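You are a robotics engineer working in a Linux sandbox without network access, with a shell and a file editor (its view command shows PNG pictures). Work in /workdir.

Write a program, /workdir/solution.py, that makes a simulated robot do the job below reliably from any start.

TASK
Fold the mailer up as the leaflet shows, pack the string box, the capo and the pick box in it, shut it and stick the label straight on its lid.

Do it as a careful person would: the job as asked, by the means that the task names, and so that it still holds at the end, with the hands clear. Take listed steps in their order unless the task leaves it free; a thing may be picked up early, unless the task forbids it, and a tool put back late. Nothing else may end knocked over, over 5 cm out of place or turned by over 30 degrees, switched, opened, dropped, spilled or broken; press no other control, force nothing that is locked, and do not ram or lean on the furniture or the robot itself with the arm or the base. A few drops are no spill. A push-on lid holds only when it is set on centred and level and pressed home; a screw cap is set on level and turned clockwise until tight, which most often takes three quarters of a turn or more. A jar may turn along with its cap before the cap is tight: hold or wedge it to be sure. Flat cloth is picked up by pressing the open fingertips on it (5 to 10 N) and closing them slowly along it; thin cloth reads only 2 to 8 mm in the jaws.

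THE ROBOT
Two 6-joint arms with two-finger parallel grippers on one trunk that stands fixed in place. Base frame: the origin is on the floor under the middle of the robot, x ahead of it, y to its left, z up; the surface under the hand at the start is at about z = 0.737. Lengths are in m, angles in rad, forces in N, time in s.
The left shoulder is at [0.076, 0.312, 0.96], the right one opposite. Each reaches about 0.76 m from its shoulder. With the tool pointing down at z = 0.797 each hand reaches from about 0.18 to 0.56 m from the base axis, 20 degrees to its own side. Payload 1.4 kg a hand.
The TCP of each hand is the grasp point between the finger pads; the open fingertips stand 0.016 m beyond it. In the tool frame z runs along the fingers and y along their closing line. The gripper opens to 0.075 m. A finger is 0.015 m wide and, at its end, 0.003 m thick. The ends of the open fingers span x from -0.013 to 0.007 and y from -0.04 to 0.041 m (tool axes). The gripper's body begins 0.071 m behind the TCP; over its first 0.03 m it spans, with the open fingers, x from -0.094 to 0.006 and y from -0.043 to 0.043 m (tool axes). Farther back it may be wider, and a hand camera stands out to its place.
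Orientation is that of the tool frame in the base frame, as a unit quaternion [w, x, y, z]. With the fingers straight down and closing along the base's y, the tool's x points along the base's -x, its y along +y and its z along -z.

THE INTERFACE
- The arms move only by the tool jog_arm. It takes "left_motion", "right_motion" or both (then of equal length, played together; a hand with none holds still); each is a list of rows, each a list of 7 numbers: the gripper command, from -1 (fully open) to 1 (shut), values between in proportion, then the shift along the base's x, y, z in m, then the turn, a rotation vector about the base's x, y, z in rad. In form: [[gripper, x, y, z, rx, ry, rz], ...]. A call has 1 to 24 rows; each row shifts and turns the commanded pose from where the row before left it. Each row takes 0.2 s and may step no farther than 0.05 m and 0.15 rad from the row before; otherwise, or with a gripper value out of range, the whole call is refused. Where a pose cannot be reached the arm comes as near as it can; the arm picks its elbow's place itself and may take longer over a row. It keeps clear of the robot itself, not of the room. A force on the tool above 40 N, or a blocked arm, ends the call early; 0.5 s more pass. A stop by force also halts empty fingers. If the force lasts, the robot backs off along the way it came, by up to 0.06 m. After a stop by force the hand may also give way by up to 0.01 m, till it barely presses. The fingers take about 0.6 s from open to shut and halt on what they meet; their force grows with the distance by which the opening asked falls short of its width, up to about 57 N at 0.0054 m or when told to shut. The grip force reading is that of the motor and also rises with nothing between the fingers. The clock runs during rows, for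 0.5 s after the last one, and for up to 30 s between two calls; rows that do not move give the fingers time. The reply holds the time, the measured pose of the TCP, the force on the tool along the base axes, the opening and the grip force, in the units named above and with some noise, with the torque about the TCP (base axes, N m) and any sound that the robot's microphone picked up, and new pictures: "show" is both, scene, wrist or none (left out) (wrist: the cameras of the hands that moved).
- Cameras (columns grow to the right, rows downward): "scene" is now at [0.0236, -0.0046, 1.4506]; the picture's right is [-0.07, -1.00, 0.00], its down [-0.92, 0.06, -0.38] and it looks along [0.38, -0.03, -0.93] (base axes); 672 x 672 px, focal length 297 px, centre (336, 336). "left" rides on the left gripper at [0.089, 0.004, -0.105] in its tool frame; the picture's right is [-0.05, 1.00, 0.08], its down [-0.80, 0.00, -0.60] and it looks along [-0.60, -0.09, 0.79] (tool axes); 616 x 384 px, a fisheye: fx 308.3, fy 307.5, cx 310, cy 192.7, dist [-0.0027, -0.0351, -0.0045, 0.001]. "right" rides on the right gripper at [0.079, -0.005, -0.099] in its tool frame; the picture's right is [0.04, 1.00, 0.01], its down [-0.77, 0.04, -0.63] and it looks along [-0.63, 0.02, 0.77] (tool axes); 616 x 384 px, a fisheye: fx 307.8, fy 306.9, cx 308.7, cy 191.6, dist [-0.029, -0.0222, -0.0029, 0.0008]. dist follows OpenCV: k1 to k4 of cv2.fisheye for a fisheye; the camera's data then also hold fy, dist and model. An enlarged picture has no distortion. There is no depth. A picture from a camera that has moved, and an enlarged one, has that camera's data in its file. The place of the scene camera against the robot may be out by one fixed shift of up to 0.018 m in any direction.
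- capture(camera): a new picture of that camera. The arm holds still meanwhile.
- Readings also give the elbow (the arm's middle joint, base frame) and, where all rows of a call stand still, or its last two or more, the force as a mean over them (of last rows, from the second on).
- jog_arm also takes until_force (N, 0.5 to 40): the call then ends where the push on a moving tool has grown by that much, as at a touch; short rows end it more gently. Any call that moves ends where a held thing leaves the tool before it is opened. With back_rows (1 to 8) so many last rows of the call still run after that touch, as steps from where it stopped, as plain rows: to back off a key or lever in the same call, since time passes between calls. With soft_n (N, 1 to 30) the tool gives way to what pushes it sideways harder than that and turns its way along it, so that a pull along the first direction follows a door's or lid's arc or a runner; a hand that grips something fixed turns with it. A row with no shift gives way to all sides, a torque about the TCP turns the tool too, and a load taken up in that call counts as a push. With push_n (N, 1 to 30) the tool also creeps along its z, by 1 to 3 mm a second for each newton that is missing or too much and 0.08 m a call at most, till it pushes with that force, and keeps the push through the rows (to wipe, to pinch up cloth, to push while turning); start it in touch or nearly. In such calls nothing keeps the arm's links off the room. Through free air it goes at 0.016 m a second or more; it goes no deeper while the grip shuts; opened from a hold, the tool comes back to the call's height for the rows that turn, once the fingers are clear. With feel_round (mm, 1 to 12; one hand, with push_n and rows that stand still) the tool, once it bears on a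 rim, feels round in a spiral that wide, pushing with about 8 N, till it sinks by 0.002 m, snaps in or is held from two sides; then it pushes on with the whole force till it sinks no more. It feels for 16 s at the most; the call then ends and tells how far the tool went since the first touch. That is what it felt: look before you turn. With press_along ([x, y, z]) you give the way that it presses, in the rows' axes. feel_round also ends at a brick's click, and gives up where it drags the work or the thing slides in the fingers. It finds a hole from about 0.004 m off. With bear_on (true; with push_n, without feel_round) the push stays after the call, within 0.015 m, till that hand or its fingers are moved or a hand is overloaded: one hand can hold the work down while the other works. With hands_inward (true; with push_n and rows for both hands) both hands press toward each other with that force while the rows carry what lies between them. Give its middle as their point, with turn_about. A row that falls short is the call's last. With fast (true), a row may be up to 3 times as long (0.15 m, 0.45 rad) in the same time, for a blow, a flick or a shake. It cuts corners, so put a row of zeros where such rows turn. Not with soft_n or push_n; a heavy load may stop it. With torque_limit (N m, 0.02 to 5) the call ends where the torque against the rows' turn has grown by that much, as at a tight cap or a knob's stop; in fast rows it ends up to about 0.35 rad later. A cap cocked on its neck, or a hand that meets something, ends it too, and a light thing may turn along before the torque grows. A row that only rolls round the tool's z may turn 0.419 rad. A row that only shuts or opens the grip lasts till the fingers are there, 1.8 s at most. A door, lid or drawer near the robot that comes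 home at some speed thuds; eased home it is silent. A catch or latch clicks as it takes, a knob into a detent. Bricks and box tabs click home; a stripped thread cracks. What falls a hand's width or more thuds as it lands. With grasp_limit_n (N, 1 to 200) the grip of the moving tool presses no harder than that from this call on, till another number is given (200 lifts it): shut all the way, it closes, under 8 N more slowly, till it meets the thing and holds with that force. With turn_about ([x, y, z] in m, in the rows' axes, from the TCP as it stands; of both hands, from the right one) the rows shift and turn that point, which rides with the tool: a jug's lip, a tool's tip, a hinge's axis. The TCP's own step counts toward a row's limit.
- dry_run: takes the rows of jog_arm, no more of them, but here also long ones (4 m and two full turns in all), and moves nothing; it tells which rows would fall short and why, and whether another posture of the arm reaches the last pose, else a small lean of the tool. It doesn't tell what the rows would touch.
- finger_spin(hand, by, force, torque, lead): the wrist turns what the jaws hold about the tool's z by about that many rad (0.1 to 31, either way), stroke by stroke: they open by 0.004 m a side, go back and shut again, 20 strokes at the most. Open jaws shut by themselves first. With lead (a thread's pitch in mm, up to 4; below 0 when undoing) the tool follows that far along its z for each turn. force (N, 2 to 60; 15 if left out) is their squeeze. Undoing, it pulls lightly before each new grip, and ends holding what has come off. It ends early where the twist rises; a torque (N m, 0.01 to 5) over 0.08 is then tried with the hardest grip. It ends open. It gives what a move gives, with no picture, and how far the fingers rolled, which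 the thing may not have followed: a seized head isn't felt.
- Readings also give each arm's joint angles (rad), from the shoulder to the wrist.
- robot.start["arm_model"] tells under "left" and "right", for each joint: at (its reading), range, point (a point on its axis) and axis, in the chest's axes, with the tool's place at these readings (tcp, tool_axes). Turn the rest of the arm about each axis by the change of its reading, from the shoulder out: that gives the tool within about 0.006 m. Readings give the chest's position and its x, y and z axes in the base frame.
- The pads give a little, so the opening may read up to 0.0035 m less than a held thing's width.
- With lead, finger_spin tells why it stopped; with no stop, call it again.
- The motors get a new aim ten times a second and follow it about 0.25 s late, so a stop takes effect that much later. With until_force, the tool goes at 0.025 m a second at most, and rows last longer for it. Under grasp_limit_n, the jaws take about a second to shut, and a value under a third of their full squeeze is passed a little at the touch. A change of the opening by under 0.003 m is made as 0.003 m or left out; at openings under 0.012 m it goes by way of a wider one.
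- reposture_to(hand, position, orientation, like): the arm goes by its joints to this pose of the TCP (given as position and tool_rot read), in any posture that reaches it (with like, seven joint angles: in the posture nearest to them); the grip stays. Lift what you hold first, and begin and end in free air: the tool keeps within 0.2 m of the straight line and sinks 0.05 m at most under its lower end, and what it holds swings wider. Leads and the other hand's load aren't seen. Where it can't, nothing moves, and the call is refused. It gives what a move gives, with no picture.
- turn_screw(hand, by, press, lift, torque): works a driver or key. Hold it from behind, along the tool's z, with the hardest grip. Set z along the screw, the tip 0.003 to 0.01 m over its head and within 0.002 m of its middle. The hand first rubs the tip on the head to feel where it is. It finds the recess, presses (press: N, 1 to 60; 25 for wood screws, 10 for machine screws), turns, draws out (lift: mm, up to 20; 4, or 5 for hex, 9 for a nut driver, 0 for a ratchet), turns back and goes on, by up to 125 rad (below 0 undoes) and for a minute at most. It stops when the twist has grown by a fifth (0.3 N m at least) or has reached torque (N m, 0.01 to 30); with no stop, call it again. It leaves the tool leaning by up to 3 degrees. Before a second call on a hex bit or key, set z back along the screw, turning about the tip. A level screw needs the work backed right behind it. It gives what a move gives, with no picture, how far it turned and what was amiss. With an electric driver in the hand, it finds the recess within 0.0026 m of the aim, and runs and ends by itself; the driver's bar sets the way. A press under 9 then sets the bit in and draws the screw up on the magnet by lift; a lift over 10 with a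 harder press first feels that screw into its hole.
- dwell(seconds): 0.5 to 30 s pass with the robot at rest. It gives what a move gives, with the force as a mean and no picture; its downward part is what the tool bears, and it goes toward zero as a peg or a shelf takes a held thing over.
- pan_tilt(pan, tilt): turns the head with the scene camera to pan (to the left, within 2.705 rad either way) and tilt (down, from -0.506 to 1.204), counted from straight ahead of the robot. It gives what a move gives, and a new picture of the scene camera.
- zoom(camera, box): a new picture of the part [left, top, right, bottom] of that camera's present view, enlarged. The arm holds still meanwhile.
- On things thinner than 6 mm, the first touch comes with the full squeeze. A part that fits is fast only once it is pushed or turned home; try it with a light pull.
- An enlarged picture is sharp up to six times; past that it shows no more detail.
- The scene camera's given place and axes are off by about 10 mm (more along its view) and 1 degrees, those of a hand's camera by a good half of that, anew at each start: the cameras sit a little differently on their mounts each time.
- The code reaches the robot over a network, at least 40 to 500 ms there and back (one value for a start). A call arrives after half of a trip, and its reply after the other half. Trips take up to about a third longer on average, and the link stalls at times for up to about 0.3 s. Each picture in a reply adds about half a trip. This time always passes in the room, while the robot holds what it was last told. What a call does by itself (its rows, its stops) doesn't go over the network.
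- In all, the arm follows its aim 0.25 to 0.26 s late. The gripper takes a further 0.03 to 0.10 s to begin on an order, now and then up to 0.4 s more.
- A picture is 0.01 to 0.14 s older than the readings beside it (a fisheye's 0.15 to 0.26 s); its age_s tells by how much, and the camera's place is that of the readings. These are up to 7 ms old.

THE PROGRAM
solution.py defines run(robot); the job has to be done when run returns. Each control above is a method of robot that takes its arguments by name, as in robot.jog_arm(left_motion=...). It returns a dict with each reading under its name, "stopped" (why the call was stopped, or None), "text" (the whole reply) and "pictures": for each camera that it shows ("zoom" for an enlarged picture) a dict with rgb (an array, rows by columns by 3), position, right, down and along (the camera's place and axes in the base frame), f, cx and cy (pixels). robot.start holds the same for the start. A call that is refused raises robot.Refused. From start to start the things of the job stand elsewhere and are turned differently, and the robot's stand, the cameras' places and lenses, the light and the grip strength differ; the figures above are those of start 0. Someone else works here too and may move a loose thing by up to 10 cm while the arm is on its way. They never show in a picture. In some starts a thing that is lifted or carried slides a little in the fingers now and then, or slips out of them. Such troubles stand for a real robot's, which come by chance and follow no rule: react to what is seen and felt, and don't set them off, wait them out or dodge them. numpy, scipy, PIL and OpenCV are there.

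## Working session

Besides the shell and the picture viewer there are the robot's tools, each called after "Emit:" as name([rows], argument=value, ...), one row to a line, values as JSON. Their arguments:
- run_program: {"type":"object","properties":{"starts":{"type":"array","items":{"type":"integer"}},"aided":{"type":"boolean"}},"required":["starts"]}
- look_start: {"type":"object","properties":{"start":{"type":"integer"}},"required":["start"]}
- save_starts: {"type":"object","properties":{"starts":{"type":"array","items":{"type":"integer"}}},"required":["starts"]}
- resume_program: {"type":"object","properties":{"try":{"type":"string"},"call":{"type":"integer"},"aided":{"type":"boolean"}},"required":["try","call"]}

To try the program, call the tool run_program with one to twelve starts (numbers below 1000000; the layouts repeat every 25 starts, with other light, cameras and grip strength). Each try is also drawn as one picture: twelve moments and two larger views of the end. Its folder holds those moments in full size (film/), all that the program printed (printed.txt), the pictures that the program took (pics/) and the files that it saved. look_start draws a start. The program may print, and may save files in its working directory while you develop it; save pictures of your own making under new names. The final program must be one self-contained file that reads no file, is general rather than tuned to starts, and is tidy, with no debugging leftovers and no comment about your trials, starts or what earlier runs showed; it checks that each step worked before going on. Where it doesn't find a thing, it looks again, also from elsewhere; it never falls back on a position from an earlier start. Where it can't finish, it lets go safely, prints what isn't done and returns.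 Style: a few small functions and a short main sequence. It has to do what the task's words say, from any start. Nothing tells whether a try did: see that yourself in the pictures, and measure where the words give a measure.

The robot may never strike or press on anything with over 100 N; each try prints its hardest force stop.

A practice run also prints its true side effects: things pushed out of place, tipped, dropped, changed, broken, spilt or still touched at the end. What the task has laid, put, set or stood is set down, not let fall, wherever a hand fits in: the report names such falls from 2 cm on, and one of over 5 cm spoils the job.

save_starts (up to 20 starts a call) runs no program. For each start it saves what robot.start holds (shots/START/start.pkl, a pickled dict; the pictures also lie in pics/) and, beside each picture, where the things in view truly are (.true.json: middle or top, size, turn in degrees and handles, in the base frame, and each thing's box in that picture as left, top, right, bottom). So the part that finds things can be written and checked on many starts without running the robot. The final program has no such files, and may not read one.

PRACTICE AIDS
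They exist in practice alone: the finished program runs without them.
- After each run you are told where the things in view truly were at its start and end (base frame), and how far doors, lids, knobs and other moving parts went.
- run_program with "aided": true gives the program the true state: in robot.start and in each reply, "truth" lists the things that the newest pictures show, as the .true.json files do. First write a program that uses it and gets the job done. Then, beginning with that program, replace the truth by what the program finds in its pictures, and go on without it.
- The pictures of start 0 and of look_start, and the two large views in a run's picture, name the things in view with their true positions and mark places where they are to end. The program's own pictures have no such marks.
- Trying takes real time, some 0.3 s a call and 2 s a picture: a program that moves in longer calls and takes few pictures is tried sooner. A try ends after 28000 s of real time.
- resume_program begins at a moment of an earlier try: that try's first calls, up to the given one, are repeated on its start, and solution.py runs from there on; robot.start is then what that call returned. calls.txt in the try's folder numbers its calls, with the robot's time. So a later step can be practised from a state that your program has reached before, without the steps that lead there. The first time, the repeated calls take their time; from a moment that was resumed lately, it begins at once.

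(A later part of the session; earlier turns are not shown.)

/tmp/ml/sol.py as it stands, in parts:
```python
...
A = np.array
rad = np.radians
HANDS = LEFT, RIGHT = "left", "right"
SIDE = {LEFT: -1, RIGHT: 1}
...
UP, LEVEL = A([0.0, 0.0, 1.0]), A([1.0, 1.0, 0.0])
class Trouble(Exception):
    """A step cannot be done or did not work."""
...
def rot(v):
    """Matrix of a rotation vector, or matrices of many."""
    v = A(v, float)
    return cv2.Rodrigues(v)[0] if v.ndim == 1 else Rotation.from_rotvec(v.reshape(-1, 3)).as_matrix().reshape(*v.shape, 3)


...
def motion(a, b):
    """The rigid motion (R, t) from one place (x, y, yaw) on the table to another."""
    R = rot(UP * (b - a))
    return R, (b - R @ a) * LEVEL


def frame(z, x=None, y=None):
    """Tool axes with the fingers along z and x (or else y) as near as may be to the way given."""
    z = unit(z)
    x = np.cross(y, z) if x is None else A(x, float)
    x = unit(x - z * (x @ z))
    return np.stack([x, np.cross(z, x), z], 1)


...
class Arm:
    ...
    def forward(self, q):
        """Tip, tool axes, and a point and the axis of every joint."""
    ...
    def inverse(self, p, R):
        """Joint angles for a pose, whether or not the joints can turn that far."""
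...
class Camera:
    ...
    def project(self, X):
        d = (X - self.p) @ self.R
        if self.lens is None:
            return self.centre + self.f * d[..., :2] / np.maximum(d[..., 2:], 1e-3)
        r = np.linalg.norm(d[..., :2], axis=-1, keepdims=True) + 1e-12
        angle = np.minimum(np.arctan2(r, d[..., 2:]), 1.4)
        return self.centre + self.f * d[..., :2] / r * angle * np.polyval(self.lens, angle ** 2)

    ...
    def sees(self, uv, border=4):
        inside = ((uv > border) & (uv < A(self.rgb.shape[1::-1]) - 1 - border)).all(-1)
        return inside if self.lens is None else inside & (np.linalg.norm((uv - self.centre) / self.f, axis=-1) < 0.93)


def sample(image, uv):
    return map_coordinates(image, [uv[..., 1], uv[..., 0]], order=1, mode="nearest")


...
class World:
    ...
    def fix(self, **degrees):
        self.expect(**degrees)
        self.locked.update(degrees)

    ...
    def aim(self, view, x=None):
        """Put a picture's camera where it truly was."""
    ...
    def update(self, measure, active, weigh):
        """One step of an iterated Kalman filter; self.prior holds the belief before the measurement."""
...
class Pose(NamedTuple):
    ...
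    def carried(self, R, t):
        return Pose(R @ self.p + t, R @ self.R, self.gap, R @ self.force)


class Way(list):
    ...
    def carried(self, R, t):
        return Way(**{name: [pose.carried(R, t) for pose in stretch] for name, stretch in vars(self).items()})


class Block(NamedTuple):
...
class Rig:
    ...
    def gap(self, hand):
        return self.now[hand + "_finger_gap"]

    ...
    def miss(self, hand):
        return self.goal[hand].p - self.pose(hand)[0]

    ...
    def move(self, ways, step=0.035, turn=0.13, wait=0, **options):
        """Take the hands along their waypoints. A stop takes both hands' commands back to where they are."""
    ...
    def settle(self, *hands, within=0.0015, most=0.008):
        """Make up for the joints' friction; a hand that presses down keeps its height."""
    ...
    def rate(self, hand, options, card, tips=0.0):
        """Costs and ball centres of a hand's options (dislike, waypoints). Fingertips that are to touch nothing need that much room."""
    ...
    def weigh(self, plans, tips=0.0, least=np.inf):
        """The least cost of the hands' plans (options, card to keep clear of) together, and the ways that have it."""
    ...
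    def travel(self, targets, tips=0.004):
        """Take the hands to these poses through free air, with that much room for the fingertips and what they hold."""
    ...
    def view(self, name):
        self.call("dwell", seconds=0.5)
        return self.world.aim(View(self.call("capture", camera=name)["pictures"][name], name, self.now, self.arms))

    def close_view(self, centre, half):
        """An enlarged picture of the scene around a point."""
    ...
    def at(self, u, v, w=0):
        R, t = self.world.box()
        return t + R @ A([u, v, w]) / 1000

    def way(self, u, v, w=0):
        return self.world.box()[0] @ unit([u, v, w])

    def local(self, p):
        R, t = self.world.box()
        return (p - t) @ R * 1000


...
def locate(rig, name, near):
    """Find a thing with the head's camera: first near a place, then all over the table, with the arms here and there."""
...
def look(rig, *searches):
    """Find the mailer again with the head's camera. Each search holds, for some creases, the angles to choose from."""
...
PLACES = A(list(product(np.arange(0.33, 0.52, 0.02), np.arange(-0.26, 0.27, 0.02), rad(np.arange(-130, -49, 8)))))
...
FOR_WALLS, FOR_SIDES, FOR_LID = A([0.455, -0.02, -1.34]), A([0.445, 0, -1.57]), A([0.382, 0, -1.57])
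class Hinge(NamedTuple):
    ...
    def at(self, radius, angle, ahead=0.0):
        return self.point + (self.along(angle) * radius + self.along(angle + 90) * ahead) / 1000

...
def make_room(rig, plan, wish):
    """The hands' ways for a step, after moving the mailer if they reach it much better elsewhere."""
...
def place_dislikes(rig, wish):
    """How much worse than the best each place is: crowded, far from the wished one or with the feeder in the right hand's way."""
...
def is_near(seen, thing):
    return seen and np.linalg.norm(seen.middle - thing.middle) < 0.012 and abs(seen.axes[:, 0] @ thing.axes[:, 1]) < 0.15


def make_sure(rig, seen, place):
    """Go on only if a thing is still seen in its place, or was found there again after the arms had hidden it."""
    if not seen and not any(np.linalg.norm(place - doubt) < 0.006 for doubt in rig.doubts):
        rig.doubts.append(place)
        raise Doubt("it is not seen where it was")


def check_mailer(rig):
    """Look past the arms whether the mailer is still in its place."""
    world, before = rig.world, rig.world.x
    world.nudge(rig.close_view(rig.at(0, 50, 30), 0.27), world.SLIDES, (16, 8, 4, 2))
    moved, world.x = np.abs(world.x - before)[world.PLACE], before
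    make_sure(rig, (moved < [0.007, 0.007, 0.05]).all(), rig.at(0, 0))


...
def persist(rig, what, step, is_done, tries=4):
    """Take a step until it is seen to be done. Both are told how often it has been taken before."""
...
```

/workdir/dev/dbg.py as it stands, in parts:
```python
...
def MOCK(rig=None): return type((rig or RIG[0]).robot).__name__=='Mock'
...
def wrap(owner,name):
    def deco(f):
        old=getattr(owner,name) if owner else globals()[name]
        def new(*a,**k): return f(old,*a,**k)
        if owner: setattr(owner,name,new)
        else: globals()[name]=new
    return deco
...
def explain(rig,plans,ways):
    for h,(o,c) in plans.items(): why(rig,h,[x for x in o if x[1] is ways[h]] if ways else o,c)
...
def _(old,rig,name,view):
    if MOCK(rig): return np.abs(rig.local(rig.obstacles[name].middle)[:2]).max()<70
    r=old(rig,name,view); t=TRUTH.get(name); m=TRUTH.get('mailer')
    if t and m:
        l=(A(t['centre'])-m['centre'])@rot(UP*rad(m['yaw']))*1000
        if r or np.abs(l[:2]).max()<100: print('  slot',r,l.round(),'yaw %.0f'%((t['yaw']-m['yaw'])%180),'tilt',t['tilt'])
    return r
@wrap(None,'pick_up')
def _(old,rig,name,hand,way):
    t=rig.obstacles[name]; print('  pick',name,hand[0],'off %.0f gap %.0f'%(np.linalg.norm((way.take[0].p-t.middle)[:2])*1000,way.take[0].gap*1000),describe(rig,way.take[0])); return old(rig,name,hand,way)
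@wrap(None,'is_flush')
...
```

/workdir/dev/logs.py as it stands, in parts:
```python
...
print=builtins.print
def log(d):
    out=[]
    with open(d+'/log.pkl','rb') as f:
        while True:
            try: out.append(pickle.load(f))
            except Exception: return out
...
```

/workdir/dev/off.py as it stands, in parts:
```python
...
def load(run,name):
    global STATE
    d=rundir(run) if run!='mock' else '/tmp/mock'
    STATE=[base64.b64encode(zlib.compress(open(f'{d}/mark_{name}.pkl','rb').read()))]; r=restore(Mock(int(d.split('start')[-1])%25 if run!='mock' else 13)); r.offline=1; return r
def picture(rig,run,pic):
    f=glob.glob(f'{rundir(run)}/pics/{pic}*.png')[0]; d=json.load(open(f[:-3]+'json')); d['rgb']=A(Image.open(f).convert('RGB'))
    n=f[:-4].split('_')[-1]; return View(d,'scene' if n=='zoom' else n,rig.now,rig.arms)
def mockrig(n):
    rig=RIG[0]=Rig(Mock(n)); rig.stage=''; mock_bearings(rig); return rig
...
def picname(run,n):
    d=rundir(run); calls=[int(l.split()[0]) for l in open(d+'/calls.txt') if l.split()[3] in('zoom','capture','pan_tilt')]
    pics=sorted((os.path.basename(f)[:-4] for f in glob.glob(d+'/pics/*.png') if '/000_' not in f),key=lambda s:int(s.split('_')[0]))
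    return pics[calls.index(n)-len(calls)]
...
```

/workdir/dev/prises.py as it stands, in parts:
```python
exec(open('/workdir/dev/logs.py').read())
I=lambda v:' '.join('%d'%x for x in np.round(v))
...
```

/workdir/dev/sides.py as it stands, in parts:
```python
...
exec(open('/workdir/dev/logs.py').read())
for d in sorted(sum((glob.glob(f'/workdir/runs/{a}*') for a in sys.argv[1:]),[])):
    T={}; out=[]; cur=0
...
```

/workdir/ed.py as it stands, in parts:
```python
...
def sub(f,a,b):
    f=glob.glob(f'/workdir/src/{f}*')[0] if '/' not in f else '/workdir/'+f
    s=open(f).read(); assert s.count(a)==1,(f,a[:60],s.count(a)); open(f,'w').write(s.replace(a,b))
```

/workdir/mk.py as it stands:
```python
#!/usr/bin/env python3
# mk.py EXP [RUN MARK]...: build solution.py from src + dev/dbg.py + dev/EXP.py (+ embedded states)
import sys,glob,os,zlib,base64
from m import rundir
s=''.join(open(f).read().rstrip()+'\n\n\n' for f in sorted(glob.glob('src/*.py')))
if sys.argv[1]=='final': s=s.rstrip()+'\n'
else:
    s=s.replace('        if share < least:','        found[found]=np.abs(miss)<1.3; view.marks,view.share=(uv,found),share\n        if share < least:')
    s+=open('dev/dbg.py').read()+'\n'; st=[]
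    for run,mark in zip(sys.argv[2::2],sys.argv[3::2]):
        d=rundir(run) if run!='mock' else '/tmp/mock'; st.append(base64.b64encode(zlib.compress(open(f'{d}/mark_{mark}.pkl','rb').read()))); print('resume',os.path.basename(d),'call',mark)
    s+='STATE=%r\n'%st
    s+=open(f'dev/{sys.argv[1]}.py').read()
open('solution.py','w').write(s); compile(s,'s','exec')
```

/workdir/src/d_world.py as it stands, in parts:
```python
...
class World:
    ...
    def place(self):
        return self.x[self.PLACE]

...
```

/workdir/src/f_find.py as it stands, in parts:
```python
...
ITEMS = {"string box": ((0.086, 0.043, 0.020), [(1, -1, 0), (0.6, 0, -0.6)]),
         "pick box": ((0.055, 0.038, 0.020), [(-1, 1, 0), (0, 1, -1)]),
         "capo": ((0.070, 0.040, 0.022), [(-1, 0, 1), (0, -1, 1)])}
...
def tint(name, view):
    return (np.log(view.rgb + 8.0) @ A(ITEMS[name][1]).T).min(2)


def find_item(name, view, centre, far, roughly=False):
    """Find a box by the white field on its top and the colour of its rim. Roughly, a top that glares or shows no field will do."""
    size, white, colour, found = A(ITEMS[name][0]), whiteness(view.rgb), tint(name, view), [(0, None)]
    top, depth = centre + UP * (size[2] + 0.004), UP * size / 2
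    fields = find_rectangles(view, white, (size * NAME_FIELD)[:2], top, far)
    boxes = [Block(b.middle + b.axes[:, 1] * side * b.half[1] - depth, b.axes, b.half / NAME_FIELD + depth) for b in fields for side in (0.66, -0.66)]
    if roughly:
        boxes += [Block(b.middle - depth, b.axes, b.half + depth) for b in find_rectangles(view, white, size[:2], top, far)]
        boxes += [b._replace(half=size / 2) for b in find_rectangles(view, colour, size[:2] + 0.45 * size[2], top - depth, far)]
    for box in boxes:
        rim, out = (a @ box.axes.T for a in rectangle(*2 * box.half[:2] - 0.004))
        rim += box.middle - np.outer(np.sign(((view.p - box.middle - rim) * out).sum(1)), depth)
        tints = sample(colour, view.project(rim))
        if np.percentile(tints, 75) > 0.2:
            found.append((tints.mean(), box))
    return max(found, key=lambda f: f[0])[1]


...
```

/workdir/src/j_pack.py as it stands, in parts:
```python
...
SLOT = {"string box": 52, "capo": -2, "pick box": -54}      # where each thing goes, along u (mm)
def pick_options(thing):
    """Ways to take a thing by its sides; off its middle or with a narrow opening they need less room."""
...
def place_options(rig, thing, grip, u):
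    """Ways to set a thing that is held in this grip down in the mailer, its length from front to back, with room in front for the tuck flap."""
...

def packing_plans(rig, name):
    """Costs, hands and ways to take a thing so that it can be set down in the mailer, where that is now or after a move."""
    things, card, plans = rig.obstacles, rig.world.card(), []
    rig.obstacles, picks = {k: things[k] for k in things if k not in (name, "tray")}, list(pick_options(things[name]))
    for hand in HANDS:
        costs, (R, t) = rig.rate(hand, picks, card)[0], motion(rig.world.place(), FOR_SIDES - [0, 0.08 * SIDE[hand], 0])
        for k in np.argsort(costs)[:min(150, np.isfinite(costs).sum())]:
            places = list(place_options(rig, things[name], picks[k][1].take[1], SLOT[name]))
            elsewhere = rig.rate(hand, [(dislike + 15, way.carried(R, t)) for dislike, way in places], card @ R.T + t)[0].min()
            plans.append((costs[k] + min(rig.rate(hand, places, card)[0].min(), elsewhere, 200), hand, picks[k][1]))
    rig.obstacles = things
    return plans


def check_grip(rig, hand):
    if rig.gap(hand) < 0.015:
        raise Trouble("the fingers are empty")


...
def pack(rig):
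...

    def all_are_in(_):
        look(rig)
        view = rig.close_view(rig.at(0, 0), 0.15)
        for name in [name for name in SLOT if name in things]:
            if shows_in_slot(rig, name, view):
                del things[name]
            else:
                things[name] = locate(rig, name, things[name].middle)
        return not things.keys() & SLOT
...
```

```bash
cd /workdir && cat ed.py; cat > /tmp/e1.py <<'E'
from ed import sub
sub('f_','''def find_rectangles(view, image, size, centre, far):
    """The level rectangles of about this size, around centre and at its height, that are bright in an image; the plainest first."""
    step = max(far / 400, size[1] / 100)
    grid = centre + np.stack(np.meshgrid(*[np.arange(-far, far, step)] * 2, 0), -1)[:, :, 0]
    uv, found = view.project(grid), []
    plan = np.where(view.sees(uv), sample(image, uv), image.min())
''','''def from_above(view, image, centre, far, step):
    """A level grid of points around centre, and what an image shows at them."""
    grid = centre + np.stack(np.meshgrid(*[np.arange(-far, far, step)] * 2, 0), -1)[:, :, 0]
    uv = view.project(grid)
    return grid, np.where(view.sees(uv), sample(image, uv), image.min())


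def find_rectangles(view, image, size, centre, far):
    """The level rectangles of about this size, around centre and at its height, that are bright in an image; the plainest first."""
    step, found = max(far / 400, size[1] / 100), []
    grid, plan = from_above(view, image, centre, far, step)
''')
sub('f_','''def find_item(name, view, centre, far, roughly=False):
    """Find a box by the white field on its top and the colour of its rim. Roughly, a top that glares or shows no field will do."""
''','''def find_tumbled(name, view, centre, far):
    """Find a box that lies on any of its long faces, by how far its colour reaches to all sides."""
    grid, plan = from_above(view, tint(name, view), centre, far, 0.001)
    turns, found = rot(np.outer(rad(np.arange(-90, 270, 3)), UP)), [(0.003, None)]
    ways, halves = turns[:, :, 0], A(ITEMS[name][0])[A([[0, 1, 2], [0, 2, 1]])] / 2
    for level, half in product(np.arange(0.15, plan.max(), 0.04), halves):
        corners = (A(list(product((-1, 1), repeat=3))) * half) @ turns[:60].transpose(0, 2, 1)
        for outline in cv2.findContours((plan > level).astype(np.uint8), cv2.RETR_LIST, cv2.CHAIN_APPROX_SIMPLE)[0]:
            if -cv2.contourArea(outline, True) > max(1500, 0.85 * cv2.contourArea(cv2.convexHull(outline))):
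                reach = (grid[outline[:, 0, 1], outline[:, 0, 0]] @ ways.T).max(0)
                sight = reach @ ways / 60 + centre * UP - view.p
                middle = view.p + sight * (1 + half[2] / sight[2])
                rays = middle + corners - view.p
                misfit = np.abs(((view.p + rays * sight[2] / rays[..., 2:]) @ ways.T).max(1) - reach).max(1)
                found.append((misfit.min(), Block(middle, turns[misfit.argmin()], half)))
    return min(found, key=lambda f: f[0])


def find_item(name, view, centre, far, roughly=False):
    """Find a box by the white field on its top and the colour of its rim. Roughly, a top that glares or shows no field will do."""
''')
E
PYTHONPATH=. python3 /tmp/e1.py && ./mk.py all
cat > /tmp/t2.py <<'E'
exec(open('/workdir/dev/logs.py').read())
import collections,time,inspect
s=open('/workdir/src/f_find.py').read(); exec(s[s.index('def find_tumbled'):s.index('def find_item')].replace('(0.003, None)','(0.03, None)'))
R=collections.defaultdict(list)
for d in sorted(sum((glob.glob(f'/workdir/runs/{a}*') for a in sys.argv[1:]),[])):
    if not os.path.exists(d+'/log.pkl'): continue
    run=d[14:]; TT={}; marks=sorted(int(f.split('_')[-1][:-4]) for f in glob.glob(d+'/mark_*')); rig=load(run,marks[1]); k=0
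    for r in log(d):
        t=r['now'].get('truth') or []; t=t['things'] if isinstance(t,dict) else t
        for x in t: TT[x['name']]=x
        by=[b.split(':')[0] for b in r['by']]
        if r['control'] not in('zoom',): continue
        who=[b for b in by if b in('locate','_locate')]
        if not (who or 'all_are_in' in by and 'look' in by) or r['n']<200: continue
        k+=1
        if k%3!=1: continue
        rig.now.update(r['now']); rig.world.x=r['x'].copy()
        v=rig.world.aim(picture(rig,run,picname(run,r['n']))); table=rig.at(0,0)*UP
        ray=v.R@[*((A(v.rgb.shape[1::-1])/2-v.centre)/v.f),1]; c=v.p+ray*(table[2]-v.p[2])/ray[2]
        for n in ITEMS:
            T=A(TT[n]['centre']); t0=time.time()
            m,f=find_tumbled(n,v,c,.27)
            if f is None: R[n,'none'].append(0); continue
            ok=np.linalg.norm((f.middle-T)[:2])<.015
            R[n,str(ok)].append(round(m*1000,1))
            dy=(np.degrees(np.arctan2(f.axes[1,0],f.axes[0,0]))-TT[n]['yaw']+90)%180-90
            if m<.008 and (not ok or abs(dy)>6 or (f.half[1]<.015) or TT[n]['tilt']>20 or np.linalg.norm((f.middle-T)[:2])>.006): print(run,r['n'],n,'%.1f'%(m*1000),np.round((f.middle-T)*1000),'dy %.0f'%dy,'side' if f.half[1]<.015 else 'flat',TT[n]['tilt'],'%.1fs'%(time.time()-t0))
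for k in sorted(R): print(k,len(R[k]),sorted(map(float,R[k])) if k[1]!='none' else '')
E
python3 /tmp/t2.py 131_ 130_start136
```

```text
import glob
def sub(f,a,b):
    f=glob.glob(f'/workdir/src/{f}*')[0] if '/' not in f else '/workdir/'+f
    s=open(f).read(); assert s.count(a)==1,(f,a[:60],s.count(a)); open(f,'w').write(s.replace(a,b))
131_start131 527 pick box 4.0 [ 6.  1. -5.] dy 0 flat 0 0.1s
131_start131 527 capo 7.3 [ 8.  2. -5.] dy 4 flat 0 0.1s
131_start131 544 pick box 3.7 [ 6.  1. -5.] dy 0 flat 0 0.0s
131_start131 544 capo 6.1 [ 8.  3. -5.] dy 2 flat 0 0.1s
131_start131 568 pick box 4.0 [ 6.  1. -5.] dy 0 flat 0 0.0s
131_start131 568 capo 4.4 [ 6.  2. -5.] dy 2 flat 0 0.1s
131_start135 504 capo 3.2 [ 2. -1. -2.] dy 2 side 90 0.1s
131_start135 508 capo 3.3 [ 2. -1. -2.] dy 2 side 90 0.1s
131_start135 515 capo 3.3 [ 2. -1. -2.] dy 2 side 90 0.1s
131_start135 522 capo 3.3 [ 2. -1. -2.] dy 2 side 90 0.1s
('capo', 'True') 37 [1.6, 1.7, 1.8, 1.8, 1.9, 2.0, 2.0, 2.3, 2.4, 2.5, 2.5, 2.5, 2.6, 2.6, 2.7, 2.8, 3.0, 3.2, 3.2, 3.3, 3.3, 3.3, 3.3, 3.4, 3.4, 3.4, 3.4, 3.4, 3.9, 4.4, 4.5, 4.6, 6.1, 6.2, 6.6, 6.7, 7.3]
('capo', 'none') 16 
('pick box', 'True') 37 [1.3, 1.4, 1.5, 1.6, 1.7, 1.8, 1.8, 1.9, 1.9, 2.0, 2.1, 2.5, 2.6, 2.6, 2.6, 2.6, 2.6, 2.9, 2.9, 2.9, 2.9, 3.1, 3.3, 3.3, 3.4, 3.5, 3.5, 3.5, 3.7, 4.0, 4.0, 4.0, 4.2, 4.2, 5.3, 5.4, 5.6]
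('pick box', 'none') 16 
('string box', 'False') 15 [13.9, 14.7, 15.8, 16.7, 16.7, 17.8, 18.2, 19.4, 19.5, 19.6, 20.1, 24.0, 24.7, 25.4, 25.5]
('string box', 'True') 23 [1.7, 1.8, 1.8, 2.0, 2.0, 2.1, 2.2, 2.4, 2.6, 2.7, 3.1, 3.9, 4.0, 4.2, 4.9, 4.9, 5.0, 5.0, 5.6, 9.4, 10.5, 10.6, 11.2]
('string box', 'none') 15 
```

```bash
cd /workdir && cat > /tmp/e2.py <<'E'
from ed import sub
sub('f_','[(0.003, None)]','[(0.008, None)]')
sub('f_','''    return min(found, key=lambda f: f[0])

''','''    return min(found, key=lambda f: f[0])[1]

''')
sub('f_','''        boxes += [b._replace(half=size / 2) for b in find_rectangles(view, colour, size[:2] + 0.45 * size[2], top - depth, far)]
''','''        found = [(0, find_tumbled(name, view, centre, far))]
''')
s=open('src/j_pack.py').read()
a=s.index('def packing_plans'); 
s=s[:a]+'''def is_inside(rig, thing):
    return (np.abs(rig.local(thing.middle)[:2]) < (95, 62)).all()


def packing_plans(rig, name, loose):
    """Costs, hands and ways to take a thing so that it can be set down in the mailer, where that is now or after a move."""
    obstacles, card, picks, plans = rig.obstacles, rig.world.card(), list(pick_options(loose[name])), []
    packed = {k: Block(rig.at(u, 6, 11), frame(UP, x=rig.way(0, 1)), A(ITEMS[k][0]) / 2 - 0.003) for k, u in SLOT.items()}
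    rig.obstacles = {k: block for k, block in {**packed, **obstacles, **loose}.items() if k not in (name, "tray")}
    for hand in HANDS:
        costs, (R, t) = rig.rate(hand, picks, card)[0], motion(rig.world.place(), FOR_SIDES - [0, 0.08 * SIDE[hand], 0])
        for k in np.argsort(costs)[:min(150, np.isfinite(costs).sum())]:
            places = list(place_options(rig, loose[name], picks[k][1].take[1], SLOT[name]))
            elsewhere = rig.rate(hand, [(dislike + 15, way.carried(R, t)) for dislike, way in places], card @ R.T + t)[0].min()
            plans.append((costs[k] + min(rig.rate(hand, places, card)[0].min(), elsewhere, 200), hand, picks[k][1]))
    rig.obstacles = obstacles
    return plans
'''+s[s.index('\n\ndef check_grip'):]
open('/tmp/j_new.py','w').write(s)
E
PYTHONPATH=. python3 /tmp/e2.py; grep -n "RADII\|LEEWAY" src/c_arm.py | head; sed -n '/^HAND_CORNERS/,/^def read_pose/p' src/c_arm.py | head -40; grep -n "def card" -A14 src/d_world.py; grep -n "packed" src/*.py
```

```text
14:RADII = np.r_[HAND_BALLS[:, 3], np.full(9, 0.038), 0.045, 0.045]
15:LEEWAY = np.minimum(RADII + 0.003, 0.022)      # the room that each ball should have
89:    use, m, n = np.r_[0, 1, 12, 13, 16:len(RADII)], len(way), others.shape[1]
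94:    radii = np.r_[RADII[use][:-1], 0.03].astype(np.float32)
91:    def card(self, without=(), stages=6, **degrees):
92-        """Points all over the mailer with these crease angles, and at some stages on the way there."""
93-        now = self.x[self.FOLDS]
94-        later = [rad(degrees[name]) if name in degrees else angle for name, angle in zip(CREASES, now)]
95-        return np.concatenate([PANEL_POINTS[name] @ R.T + t for angles in np.linspace(later, now, stages if degrees else 1)
96-                               for name, (R, t) in fold(angles, *self.box()).items() if name not in without])
97-
98-    def true_pose(self, hand, q, p, R, x=None, bend=None):
99-        """Where something that rides on a hand truly is, given where the readings put it."""
100-        x = self.x if x is None else x
101-        arm = self.arms[hand]
102-        p0, R0 = arm.forward(q)[:2]
103-        p1, R1 = arm.forward(q + x[self.OFFSET[hand]] + x[self.PLAY[hand]] + (arm.sag(q) if bend is None else bend))[:2]
104-        home, shift, turn = self.HOME[hand], x[self.STAND[hand]][:3], rot(x[self.STAND[hand]][3:])
105-        return home + shift + turn @ (p1 + R1 @ R0.T @ (p - p0) - home), turn @ R1 @ R0.T @ R
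--
150:    def card_along(self, origin, X):
151-        """For the rays from origin through X: how far along (X is at 1) they first meet a panel."""
152-        best = np.full(len(X), np.inf)
153-        for name, (R, t) in self.panels().items():
154-            o, d = (origin - t) @ R, (X - origin) @ R
155-            s = (CARD / 2000 - o[2]) / np.where(np.abs(d[:, 2]) < 1e-9, 1e-9, d[:, 2])
156-            hit, poly = (o[:2] + s[:, None] * d[:, :2]) * 1000, A(PANELS[name][3], float)
157-            a, b = poly[None], np.roll(poly, -1, 0)[None]
158-            u, v = hit[:, :1], hit[:, 1:]
159-            crossed = ((a[..., 1] > v) != (b[..., 1] > v)) & (
160-                u < a[..., 0] + (v - a[..., 1]) * (b[..., 0] - a[..., 0]) / (b[..., 1] - a[..., 1] + 1e-9))
161-            best = np.where((crossed.sum(1) % 2 == 1) & (s > 0) & (s < best), s, best)
162-        return best
163-
164-    def robot_mask(self, view):
src/d_world.py:46:        self.packed = False
src/d_world.py:243:            if name == "floor" and self.packed:
src/j_pack.py:110:    rig.world.packed = True
```

```bash
cd /workdir && sed -n 1,30p src/c_arm.py; grep -n "def balls" -A14 src/c_arm.py
```

```text
# ---------------------------------------------------------------- arms and cameras

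JOINTS = [0, 1, 3, 4, 5, 6]
TIP = A([-0.002, 0.0, 0.016])          # between the fingertips, from the TCP in tool axes
STIFFNESS = A([70, 70, 70, 11, 11, 11])    # of the joints, N m per rad
SAG = rad([0, 0.05, 0.08, 0.55, 0.5, 0])   # how far the joints give, per N m
# Balls that cover a hand: x, y, z from the fingertips and radius (mm). The first two are the fingertips.
FINGER_BALLS = [(x, s * y, z, r) for x, y, z, r in (
    (0, 1, -4, 4), (1, 3, -17, 5), (-13, 3, -18, 5), (-1, 6, -34, 8), (-17, 6, -34, 7), (-31, 6, -36, 7),
    (-5, 10, -57, 12), (-28, 10, -57, 12), (-51, 10, -59, 12)) for s in (1, -1)]
HAND_BALLS = A(FINGER_BALLS + [(x, y, -94, 22) for x in (-11, -42, -73) for y in (-27, 27)] + [
    (-42, 0, -135, 34), (-42, 0, -180, 34), (91, 0, -130, 26), (40, 0, -138, 10)]) / 1000
BALL_SPREAD = np.sign(HAND_BALLS[:, 1]) * np.r_[np.full(len(FINGER_BALLS), 0.5), np.full(10, 0.22)]
RADII = np.r_[HAND_BALLS[:, 3], np.full(9, 0.038), 0.045, 0.045]
LEEWAY = np.minimum(RADII + 0.003, 0.022)      # the room that each ball should have


class Arm:
    """Kinematics of one arm, for one pose or many. Its poses are those of the point between the fingertips."""

    UPRIGHT = A([0, 0, 0, 0, np.pi / 2, 0])

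    def __init__(self, start, hand):
        m, chest = start["arm_model"][hand], A(start["chest position"])
        self.at, self.range = A(m["at"])[JOINTS], A(m["range"])[JOINTS]
        self.points, self.axes = A(m["point"])[JOINTS] + chest, unit(A(m["axis"])[JOINTS])
        self.R = Rotation.from_matrix(A(m["tool_axes"]).T).as_matrix()
        self.p = A(m["tcp"]) + chest + self.R @ TIP
        self.p, self.R, self.points, self.axes = self.forward(self.UPRIGHT)
        self.at = self.UPRIGHT
66:    def balls(self, q, gap):
67-        """Centres of the balls that cover the hand and the arm."""
68-        p, R, points, _ = self.forward(q)
69-        hand = HAND_BALLS[:, :3] + np.multiply.outer(gap, BALL_SPREAD)[..., None] * [0, 1, 0]
70-        links = [np.linspace(points[..., j, :], points[..., j + 1, :], n, axis=-2)[..., 1:, :] for j, n in ((1, 5), (2, 7))]
71-        return np.concatenate([p[..., None, :] + hand @ np.swapaxes(R, -1, -2), *links, points[..., 4:5, :]], -2)
72-
73-    def give(self, q, force):
74-        """How much farther the joints must be sent for the fingertips to press with this force."""
75-        p, _, points, axes = self.forward(q)
76-        return (np.cross(axes, p[..., None, :] - points) * force[..., None, :]).sum(-1) / STIFFNESS
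77-
78-    def sag(self, q):
79-        """How far the arm's own weight bends each joint."""
80-        p, R, points, axes = self.forward(q)
```

```bash
cd /workdir && cat > /tmp/e3.py <<'E'
from ed import sub
s=open('src/j_pack.py').read()
s=s[:s.index('def packing_plans')]+'''def is_inside(rig, thing):
    return (np.abs(rig.local(thing.middle)[:2]) < (95, 62)).all()


def packing_plans(rig, name, loose):
    """Costs, hands and ways to take a thing so that it can be set down in the mailer, where that is now or after a move."""
    obstacles, card, picks = rig.obstacles, rig.world.card(), list(pick_options(loose[name]))
    packed = {k: Block(rig.at(u, 6, 11), frame(UP, x=rig.way(0, 1)), A(ITEMS[k][0]) / 2) for k, u in SLOT.items()}
    rig.obstacles = {k: block for k, block in {**packed, **obstacles, **loose}.items() if k not in (name, "tray")}
    rated = {hand: rig.rate(hand, picks, card)[0] for hand in HANDS}
    rig.obstacles = obstacles
    for hand, costs in rated.items():
        R, t = motion(rig.world.place(), FOR_SIDES - [0, 0.08 * SIDE[hand], 0])
        for k in np.argsort(costs)[:min(150, np.isfinite(costs).sum())]:
            places = list(place_options(rig, loose[name], picks[k][1].take[1], SLOT[name]))
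            elsewhere = rig.rate(hand, [(dislike + 15, way.carried(R, t)) for dislike, way in places], card @ R.T + t)[0].min()
            yield costs[k] + min(rig.rate(hand, places, card)[0].min(), elsewhere, 200), hand, picks[k][1]


def check_grip(rig, hand):
    if rig.gap(hand) < 0.015:
        raise Trouble("the fingers are empty")


def pick_up(rig, name, thing, hand, way):
    """Take a thing, if the hand's camera sees it where it was; gives the way that the hand took."""
    rig.travel({hand: way[0]})
    seen = find_item(name, rig.view(hand), thing.middle * LEVEL + rig.at(0, 0) * UP, 0.08)
    make_sure(rig, is_near(seen, thing), thing.middle)
    way = way.carried(np.eye(3), ((seen or thing).middle - thing.middle) * LEVEL)
    rig.move({hand: way.near})
    rig.settle(hand)
    rig.move({hand: way.take[:1]}, step=0.012)
    if rig.miss(hand)[2] < -0.01:
        raise Trouble("a finger comes down on something")
    rig.move({hand: way.take[1:]}, wait=6, grasp_limit_n=10)
    rig.move({hand: way.lift}, step=0.02)
    check_grip(rig, hand)
    return way


def carry(rig, thing, hand, to):
    """Carry a thing to a pose, where there is room hardly higher than the mailer's walls."""
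    arm, start, shares = rig.arms[hand], rig.goal[hand], np.linspace(0, 1, 15)[1:, None]
    q0, q1 = arm.inverse(start.p, start.R), arm.inverse(to.p, to.R)
    line, turns = start.p + shares * (to.p - start.p), arm.forward(q0 + shares * (q1 - q0))[1]
    bulge = np.interp(shares, (0, 0.2, 0.8, 1), (0, 1, 1, 0))
    options = [((high / 0.008) ** 2 + (near / 0.04) ** 2, [*map(Pose, line + bulge * (high * UP + near * rig.way(0, -1)), turns), to])
               for high, near in product((0.02, 0.035, 0.05, 0.09), (0, 0.04, 0.08, 0.12))]
    ways = rig.weigh({hand: (options, rig.world.card())}, thing.half[0], least=200)[1]
    if ways:
        rig.trim[hand] = np.zeros(3)
        rig.move({hand: ways[hand]})
    rig.travel({hand: to}, thing.half[0])
    check_grip(rig, hand)


def put_one_in(rig, loose):
    """Pack the next thing, or another one if that is much easier to take or has fallen into the mailer."""
    plans = [(cost + 6 * k - 300 * is_inside(rig, loose[name]), name, hand, way)
             for k, name in enumerate(loose) for cost, hand, way in packing_plans(rig, name, loose)]
    if not plans:
        raise Trouble("no hand reaches what is left")
    _, name, hand, pick = min(plans, key=lambda plan: plan[0])
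    thing = loose[name]
    place = make_room(rig, lambda: {hand: (list(place_options(rig, thing, pick.take[1], SLOT[name])), rig.world.card())}, FOR_SIDES)[hand]
    pick = pick_up(rig, name, thing, hand, pick)
    try:
        carry(rig, thing, hand, place[0])
        check_mailer(rig)
    except Trouble:
        check_grip(rig, hand)
        carry(rig, thing, hand, pick[-1])
        rig.move({hand: pick[::-1]}, step=0.012)
        raise
    rig.move({hand: place.near}, step=0.02)
    check_grip(rig, hand)
    rig.settle(hand)
    rig.move({hand: place.lower}, step=0.01)
    rig.move({hand: place.leave}, step=0.015)
    loose[name] = None


def shows_in_slot(rig, name, view):
    """Whether a thing's colour stands out at its place in the mailer."""
    slot = A([rig.at(SLOT[name] + u, v, 22) for u, v in product(range(-24, 25, 2), repeat=2)])
    low, high = np.percentile(sample(tint(name, view), view.project(slot)), (7, 93))
    return high > max(0.03, low + 0.28)


def pack(rig):
    loose = {name: rig.obstacles[name] for name in SLOT}        # None for a thing that has just been set down

    def all_are_in(_):
        look(rig)
        view = rig.close_view(rig.at(0, 0), 0.15)
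        for name, thing in list(loose.items()):
            if not thing and shows_in_slot(rig, name, view):
                del loose[name]
            else:
                loose[name] = locate(rig, name, thing.middle if thing else rig.at(0, 0))
            rig.obstacles.pop(name, None)
        rig.obstacles.update({name: thing for name, thing in loose.items() if not is_inside(rig, thing)})
        return not loose
    all_are_in(0)
    persist(rig, "packing", lambda _: put_one_in(rig, loose), all_are_in, 12)
    rig.world.packed = True
'''
open('src/j_pack.py','w').write(s)
sub('dev/dbg.py',"if MOCK(rig): return np.abs(rig.local(rig.obstacles[name].middle)[:2]).max()<70","if MOCK(rig): return True")
sub('dev/dbg.py',"""def _(old,rig,name,hand,way):
    t=rig.obstacles[name]; print""","""def _(old,rig,name,t,hand,way):
    print""")
sub('dev/dbg.py',"return old(rig,name,hand,way)","return old(rig,name,t,hand,way)")
E
PYTHONPATH=. python3 /tmp/e3.py; sed -n 1,119p dev/dbg.py | cut -c1-220
```

```text
# ---- development helpers
import pickle,base64,zlib,time,builtins,traceback,io
np.set_printoptions(suppress=True,precision=1,linewidth=170)
RIG=[None]
def MOCK(rig=None): return type((rig or RIG[0]).robot).__name__=='Mock'
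def print(*a,**k):
    r=RIG[0]; a=(getattr(r,'n',0),)+a
    if r is None or MOCK(r): builtins.print(*a,**k)
    else:
        with open('trace.txt','a') as f: builtins.print(*a,file=f,**k)
def wrap(owner,name):
    def deco(f):
        old=getattr(owner,name) if owner else globals()[name]
        def new(*a,**k): return f(old,*a,**k)
        if owner: setattr(owner,name,new)
        else: globals()[name]=new
    return deco
TRUTH={}
@wrap(Rig,'call')
def _(old,self,control,**k):
    RIG[0]=self; self.now.pop('truth',None); r=old(self,control,**k); self.n=getattr(self,'n',0)+1
    if 1:
        t=r.get('truth') or []; TRUTH.update({x['name']:dict(x,n=self.n) for x in (t['things'] if isinstance(t,dict) else t)})
    if control in('jog_arm','dwell'):
        extra=[l for l in r['text'].split('\n') if l and not l.startswith(('t:','left_','right_','chest','head','truth','left joints','right joints','pictures','stops so far'))]
        if r['stopped'] or extra: print('  !',(r['stopped'] or '')[:90],[e[:100] for e in extra if 'stopped' not in e[:12].lower()])
    return r
class PK(pickle.Pickler):
    def persistent_id(s,o):
        if isinstance(o,(Pose,Block)): return (type(o).__name__,tuple(o))
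        if isinstance(o,(Arm,World)): return (type(o).__name__,{k:v for k,v in vars(o).items() if k!='prior'})
        if isinstance(o,View): return ('View',{k:v for k,v in dict(vars(o),rgb=o.rgb.shape,hands=None,marks=None,room=cv2.imencode('.jpg',np.uint8(np.clip(o.room*127+128,0,255)),[cv2.IMWRITE_JPEG_QUALITY,88])[1]).items()
class UP_(pickle.Unpickler):
    def persistent_load(s,i):
        c=globals()[i[0]]
        if isinstance(i[1],tuple): return c(*i[1])
        o=c.__new__(c); vars(o).update(i[1])
        if c is View: o.rgb=np.zeros(o.rgb,np.uint8); o.room=(cv2.imdecode(o.room,1).astype(np.float32)-127.5)/127 if hasattr(o,'room') else np.float32(o.rgb); o.card=getattr(o,'card',BROWN*.3)
        if c is World: vars(o).setdefault('packed',False)
        return o
def mark(rig,name=None):
    if MOCK(rig) and name is None: return
    d={k:v for k,v in vars(rig).items() if k!='robot'}; d['now']={k:v for k,v in rig.now.items() if k not in('pictures','truth')}; d['TRUTH']=TRUTH
    with open(f'mark_{name or rig.n}.pkl','wb') as f: PK(f).dump(d)
def restore(robot):
    d=min((UP_(io.BytesIO(zlib.decompress(base64.b64decode(s)))).load() for s in STATE),key=lambda d:abs(d['now']['t']-robot.start['t'])+100*sum(np.abs(A(d['now'][h+'_joint angles'])-robot.start[h+'_joint angles']).sum()
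    for a in d['arms'].values(): a.straight=.2403; a.range[1:3,0]=-.6,.44
    if type(robot).__name__=="Mock": robot.resume(d)
    rig=RIG[0]=Rig.__new__(Rig); rig.robot=robot; rig.snags={h:[] for h in HANDS}; vars(rig).update(d); rig.now.update(robot.start); rig.world.arms=rig.arms; rig.world.locked={k:rig.world.angle(k)+(k in('front','back') a
    if MOCK(rig) and 'rundir' not in globals(): mock_vision(rig)
    return rig
SHORT={'front wall':'front','back wall':'back','lid':'lid','tuck flap':'tuck'}
for s_,k_ in(('right','R'),('left','L')):
    for a_,b_ in(('front ear','fear'),('back ear','bear'),('outer wall','outer'),('wall top','top'),('inner wall','inner'),('lid wing','wing')): SHORT[s_+' '+a_]=b_+k_
def angles(): return {SHORT[n[7:]]:t['now'] for n,t in TRUTH.items() if n.startswith('mailer') and 'now' in t and t.get('n',0)>=RIG[0].n-1}
LAST={}
def box_error(rig):
    m=TRUTH.get('mailer')
    if not m: return ''
    e=rig.world.place()-[*m['centre'][:2],rad(m['yaw'])]; e=A([e[0]*1000,e[1]*1000,(np.degrees(e[2])+180)%360-180])
    return 'err %s'%e.round().astype(int)+(' TILT %s'%m['tilt'] if m['tilt']>1 else '')
def tell(rig,tag='',est=True):
    a=angles(); ch={k:v for k,v in sorted(a.items()) if abs(v-LAST.get(k,0))>1.5 or est and abs(v-rig.world.angle(k))>6}; LAST.update(ch); p=rig.world.place()
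    print(' ',tag,'(%.3f %.3f %.0f)'%(p[0],p[1],np.degrees(p[2])),box_error(rig),' '.join(f'{k}={v:.0f}'+(f'~{rig.world.angle(k):.0f}' if est and abs(v-rig.world.angle(k))>2 else '') for k,v in ch.items()))
def overlay(rig,view,name):
    im=view.rgb.copy(); uv,good=view.marks
    for q,g in zip(uv,good): cv2.circle(im,(int(round(q[0])),int(round(q[1]))),1,(0,255,0) if g else (255,0,0),-1)
    cv2.imwrite(f'ov_{rig.n:03d}_{name}.jpg',im[...,::-1])
def peek(rig,u=0,v=20,w=30,half=.2,tag='peek'):
    if not MOCK(rig): rig.close_view(rig.at(u,v,w),half); tell(rig,tag,False)
def show(rig,h,tag=''):
    R=rig.world.box()[0]
    print(tag,h[0],'at',rig.local(rig.pose(h)[0]).round().astype(int),'e',((rig.goal[h].p-rig.pose(h)[0])@R*1000).round().astype(int),'F',(A(rig.now[h+'_wrist_force'])@R).round().astype(int),'trim',(rig.trim[h]@R*1000).r
def describe(rig,P):
    R=rig.world.box()[0].T@P.R; b=-R[:,2]
    return f"{rig.local(P.p).round().astype(int)} t{np.degrees(np.arccos(min(b[2],1))):.0f}@{np.degrees(np.arctan2(b[1],b[0])):.0f} c@{np.degrees(np.arctan2(R[1,0],R[0,0])):.0f}"
def why(rig,h,options,card=None,n=2):
    card=rig.world.card() if card is None else card
    cost,balls=rig.rate(h,options,card,False); arm=rig.arms[h]
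    sl=[arm.slack(arm.inverse(A([p.p for p in o[1]]),A([p.R for p in o[1]]))).min() for o in options]
    for i in np.lexsort((-A(sl),cost))[:n]:
        way=options[i][1]; q=arm.inverse(A([p.p for p in way]),A([p.R for p in way])); S=np.minimum(q-arm.range[:,0],arm.range[:,1]-q); c=balls[i,:,0]
        def at(M): k=np.unravel_index(M.argmin(),M.shape); return '%.0f@%d/%d'%(M.min()*1000,*k)
        s='table '+at((c[...,2]-RADII-rig.at(0,0)[2])+(np.arange(len(RADII))<2))
        for name,b in rig.obstacles.items():
            D=b.distance(c)-RADII
            if D.min()<.02: s+=f' {name} '+at(D)
        print('   why',h[0],i,'cost %.1f d%.1f'%(cost[i],options[i][0]),'slack',at(S),s,'card',at(cKDTree(card).query(c)[0]-RADII+(np.arange(len(RADII))<2)),'|',describe(rig,way[len(way)//2]))
COST=[0]
@wrap(Rig,'weigh')
def _(old,self,plans,tips=0.0,least=np.inf):
    r=old(self,plans,tips,least)
    if least==np.inf: COST[:]=r[0],plans
    return r
def explain(rig,plans,ways):
    for h,(o,c) in plans.items(): why(rig,h,[x for x in o if x[1] is ways[h]] if ways else o,c)
@wrap(Rig,'best')
def _(old,self,plans,tips=0.0):
    try: w=old(self,plans,tips)
    except Trouble: print('  no plan','travel' if tips else ''); explain(self,plans,None); raise
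    if not tips or COST[0]>25: print('  best %.0f'%COST[0],'travel' if tips else ' | '.join(h[0]+describe(self,w[h][0]) for h in w))
    if COST[0]>25: explain(self,plans,w)
    return w
@wrap(None,'make_room')
def _(old,rig,plans,wish):
    t=time.process_time(); last=[]
    def plan():
        p=plans(); last.append((rig.world.place().copy(),p)); return p
    try: w=old(rig,plan,wish)
    except Trouble: print('  no room'); explain(rig,plans(),None); raise
    plans=[p for pl,p in last if np.allclose(pl,rig.world.place())][-1]; now={h:([(0,w[h])],plans[h][1]) for h in plans}
    c=rig.weigh(now)[0]
    print('  plan %.0f %.0fs'%(c,time.process_time()-t),' | '.join(h[0]+describe(rig,w[h][0]) for h in plans))
    if c>15: explain(rig,now,None)
    return w
@wrap(None,'move_mailer')
def _(old,rig,goal):
    print('  MOVE to (%.3f %.3f %.0f)'%(*goal[:2],np.degrees(goal[2])),'crowd',crowding(rig,np.linspace(rig.world.place(),goal,5))); old(rig,goal)
@wrap(World,'see')
```

```bash
cd /workdir && cat > /tmp/e4.py <<'E'
from ed import sub
sub('j_','''    check_grip(rig, hand)
    rig.settle(hand)
    rig.move({hand: place.lower}''','''    rig.settle(hand)
    check_grip(rig, hand)
    rig.move({hand: place.lower}''')
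open('dev/dbg.py','a').write('''@wrap(None,'carry')
def _(old,rig,thing,hand,to):
    w=rig.weigh; 
    def weigh(*a,**k):
        r=w(*a,**k); print('  carry cost %.0f'%r[0],r[1] and 'top %.0f'%max(rig.local(p.p)[2] for p in r[1][hand])); return r
    rig.weigh=weigh
    try: old(rig,thing,hand,to)
    finally: del rig.weigh
''')
E
PYTHONPATH=. python3 /tmp/e4.py; ./mk.py all; cat > /tmp/w3.py <<'E'
exec(open('/workdir/dev/logs.py').read())
import time
for n in map(int,sys.argv[1:]):
    rig=mockrig(n); w=rig.world; t0=time.time(); rig.stage='packing'
    w.fix(front=89,back=90,lid=0,tuck=0,wingL=0,wingR=0,**{k+e:a for k,a in dict(outer=90,top=84,inner=96,fear=90,bear=90).items() for e in 'LR'})
    w.x[w.PLACE]=PLACES[place_dislikes(rig,FOR_SIDES).argmin()]
    print('==',n,w.place().round(2).tolist())
    try: pack(rig)
    except Trouble as e: print('FAIL',e)
    print('  time %.0f'%(time.time()-t0))
E
(python3 /tmp/w3.py $(seq 0 2 24) > /tmp/w3a.txt 2>&1 &  python3 /tmp/w3.py $(seq 1 2 24) > /tmp/w3b.txt 2>&1; wait); cat /tmp/w3a.txt /tmp/w3b.txt | grep -E "==|carry|FAIL|Error|MOVE|packing:" | sed -E 's/ *carry cost//; s/crowd.*//' | tr '\n' ' ' | sed 's/==/\n/g'
```

```text
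 0 [0.45, -0.0, -1.57]  40 top 130  34 top 115  25 top 116 
 2 [0.45, 0.12, -1.57]  48 top 131  32 top 130  22 top 116 
 4 [0.45, -0.08, -1.57]  37 top 131  39 top 130  27 top 116 
 6 [0.45, -0.0, -1.57]  52 top 131  inf None  12 top 324  51 top 116 
 8 [0.45, 0.02, -1.43]  42 top 130  22 top 115  22 top 115 
 10 [0.45, -0.0, -1.57]  45 top 130  38 top 130  93 top 116 
 12 [0.45, 0.04, -1.43]  36 top 115  26 top 115  18 top 115 
 14 [0.45, 0.12, -1.57]  50 top 131  26 top 115  22 top 116 
 16 [0.45, 0.06, -1.57]  47 top 132  28 top 116  21 top 116 
 18 [0.45, -0.0, -1.57]  180 top 185  52 top 130   MOVE to (0.430 -0.100 -74)   52 top 115 
 20 [0.45, 0.04, -1.43]  54 top 130  39 top 115  65 top 131 
 22 [0.43, -0.04, -1.71]  36 top 116  30 top 115  18 top 116 
 24 [0.45, -0.0, -1.57]  51 top 132  27 top 117  22 top 116 
 1 [0.43, -0.0, -1.71]  52 top 130  24 top 115  20 top 116 
 3 [0.41, -0.0, -1.85]  37 top 130  26 top 115  18 top 115 
 5 [0.45, -0.0, -1.57]  45 top 131  36 top 131  24 top 116 
 7 [0.45, 0.06, -1.43]  37 top 132  28 top 116  36 top 116 
 9 [0.45, 0.04, -1.43]  56 top 130  33 top 115   MOVE to (0.410 -0.000 -74)   31 top 116 
 11 [0.45, -0.0, -1.57]  52 top 130  37 top 130  134 top 115 
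 13 [0.43, 0.04, -1.57]  48 top 131  27 top 115  23 top 115 
 15 [0.45, 0.04, -1.57]  50 top 131  31 top 115  22 top 116 
 17 [0.45, -0.0, -1.43]  44 top 131  33 top 130  22 top 116 
 19 [0.43, 0.16, -1.57]  40 top 131  23 top 115  19 top 115 
 21 [0.45, 0.02, -1.43]  54 top 131  38 top 115  26 top 116 
 23 [0.45, -0.04, -1.57]  40 top 130  40 top 130  50 top 115 
```

```bash
cd /workdir && cat > /tmp/e5.py <<'E'
from ed import sub
sub('dev/dbg.py',"for p in r[1][hand])); return r","for p in r[1][hand]))\n        if r[1] and r[0]>48: explain(rig,a[0],r[1])\n        return r")
E
PYTHONPATH=. python3 /tmp/e5.py; ./mk.py all;(python3 /tmp/w3.py 6 10 18 20 > /tmp/w3a.txt 2>&1 &  python3 /tmp/w3.py 9 11 23 21 > /tmp/w3b.txt 2>&1; wait); cat /tmp/w3a.txt /tmp/w3b.txt | grep -A1 -E "==|carry cost ([5-9][0-9]|[0-9]{3}|inf)" | grep -E "==|carry|why" | cut -c1-170
```

```text
== 6 [0.45, -0.0, -1.57]
  carry cost 52 top 131
   why l 0 cost 23.1 d23.1 slack 324@0/5 table 100@14/2 card 26@13/23 | [-80 -38 129] t15@-129 c@-139
  carry cost inf None
  carry cost 12 top 324
  carry cost 51 top 116
   why l 0 cost 15.2 d15.2 slack 732@0/2 table 100@14/3 card 18@4/11 | [-129   -7  114] t33@-89 c@-108
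== 10 [0.45, -0.0, -1.57]
  carry cost 93 top 116
   why l 0 cost 38.8 d10.2 slack 531@0/5 table 100@14/3 card -4@0/26 | [-146   -1  114] t36@-57 c@-54
== 18 [0.45, -0.0, -1.57]
  carry cost 180 top 185
   why l 0 cost 143.1 d130.6 slack 451@0/3 table 98@14/3 card -1@0/26 | [-120   -8  182] t33@-60 c@-54
  carry cost 52 top 130
   why l 0 cost 23.1 d23.1 slack 226@0/3 table 101@14/2 card 24@13/23 | [-104  -50  129] t9@-130 c@-137
  carry cost 52 top 115
   why l 0 cost 15.2 d15.2 slack 827@0/2 table 102@13/2 card 24@6/11 | [-151   19  114] t30@-150 c@-152
== 20 [0.45, 0.04, -1.43]
  carry cost 54 top 130
   why l 0 cost 23.1 d23.1 slack 746@3/1 table 100@13/2 card 26@14/23 | [-129  -41  129] t34@-65 c@-56
  carry cost 65 top 131
   why l 0 cost 37.4 d28.1 slack 637@0/5 table 100@14/3 card 1@1/26 | [-164  -17  129] t36@-59 c@-55
== 9 [0.45, 0.04, -1.43]
  carry cost 56 top 130
   why l 0 cost 23.1 d23.1 slack 791@5/1 table 100@13/2 card 26@14/23 | [-139  -28  129] t34@-64 c@-56
== 11 [0.45, -0.0, -1.57]
  carry cost 52 top 130
   why l 0 cost 20.1 d20.1 slack 301@0/5 table 100@14/2 card 26@6/23 | [-85 -36 129] t12@-127 c@-139
  carry cost 134 top 115
   why l 0 cost 90.9 d15.2 slack 628@0/3 table 100@14/3 robot 18@10/26 card -10@0/26 | [-135  -44  114] t35@-58 c@-60
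== 23 [0.45, -0.04, -1.57]
  carry cost 50 top 115
   why l 0 cost 20.9 d15.2 slack 953@6/1 table 100@14/3 robot 8@10/26 card 14@0/18 | [-109  -54  114] t35@-81 c@-89
== 21 [0.45, 0.02, -1.43]
  carry cost 54 top 131
   why l 0 cost 23.1 d23.1 slack 767@2/5 table 100@14/2 card 26@13/23 | [-125  -37  129] t34@-65 c@-57
```

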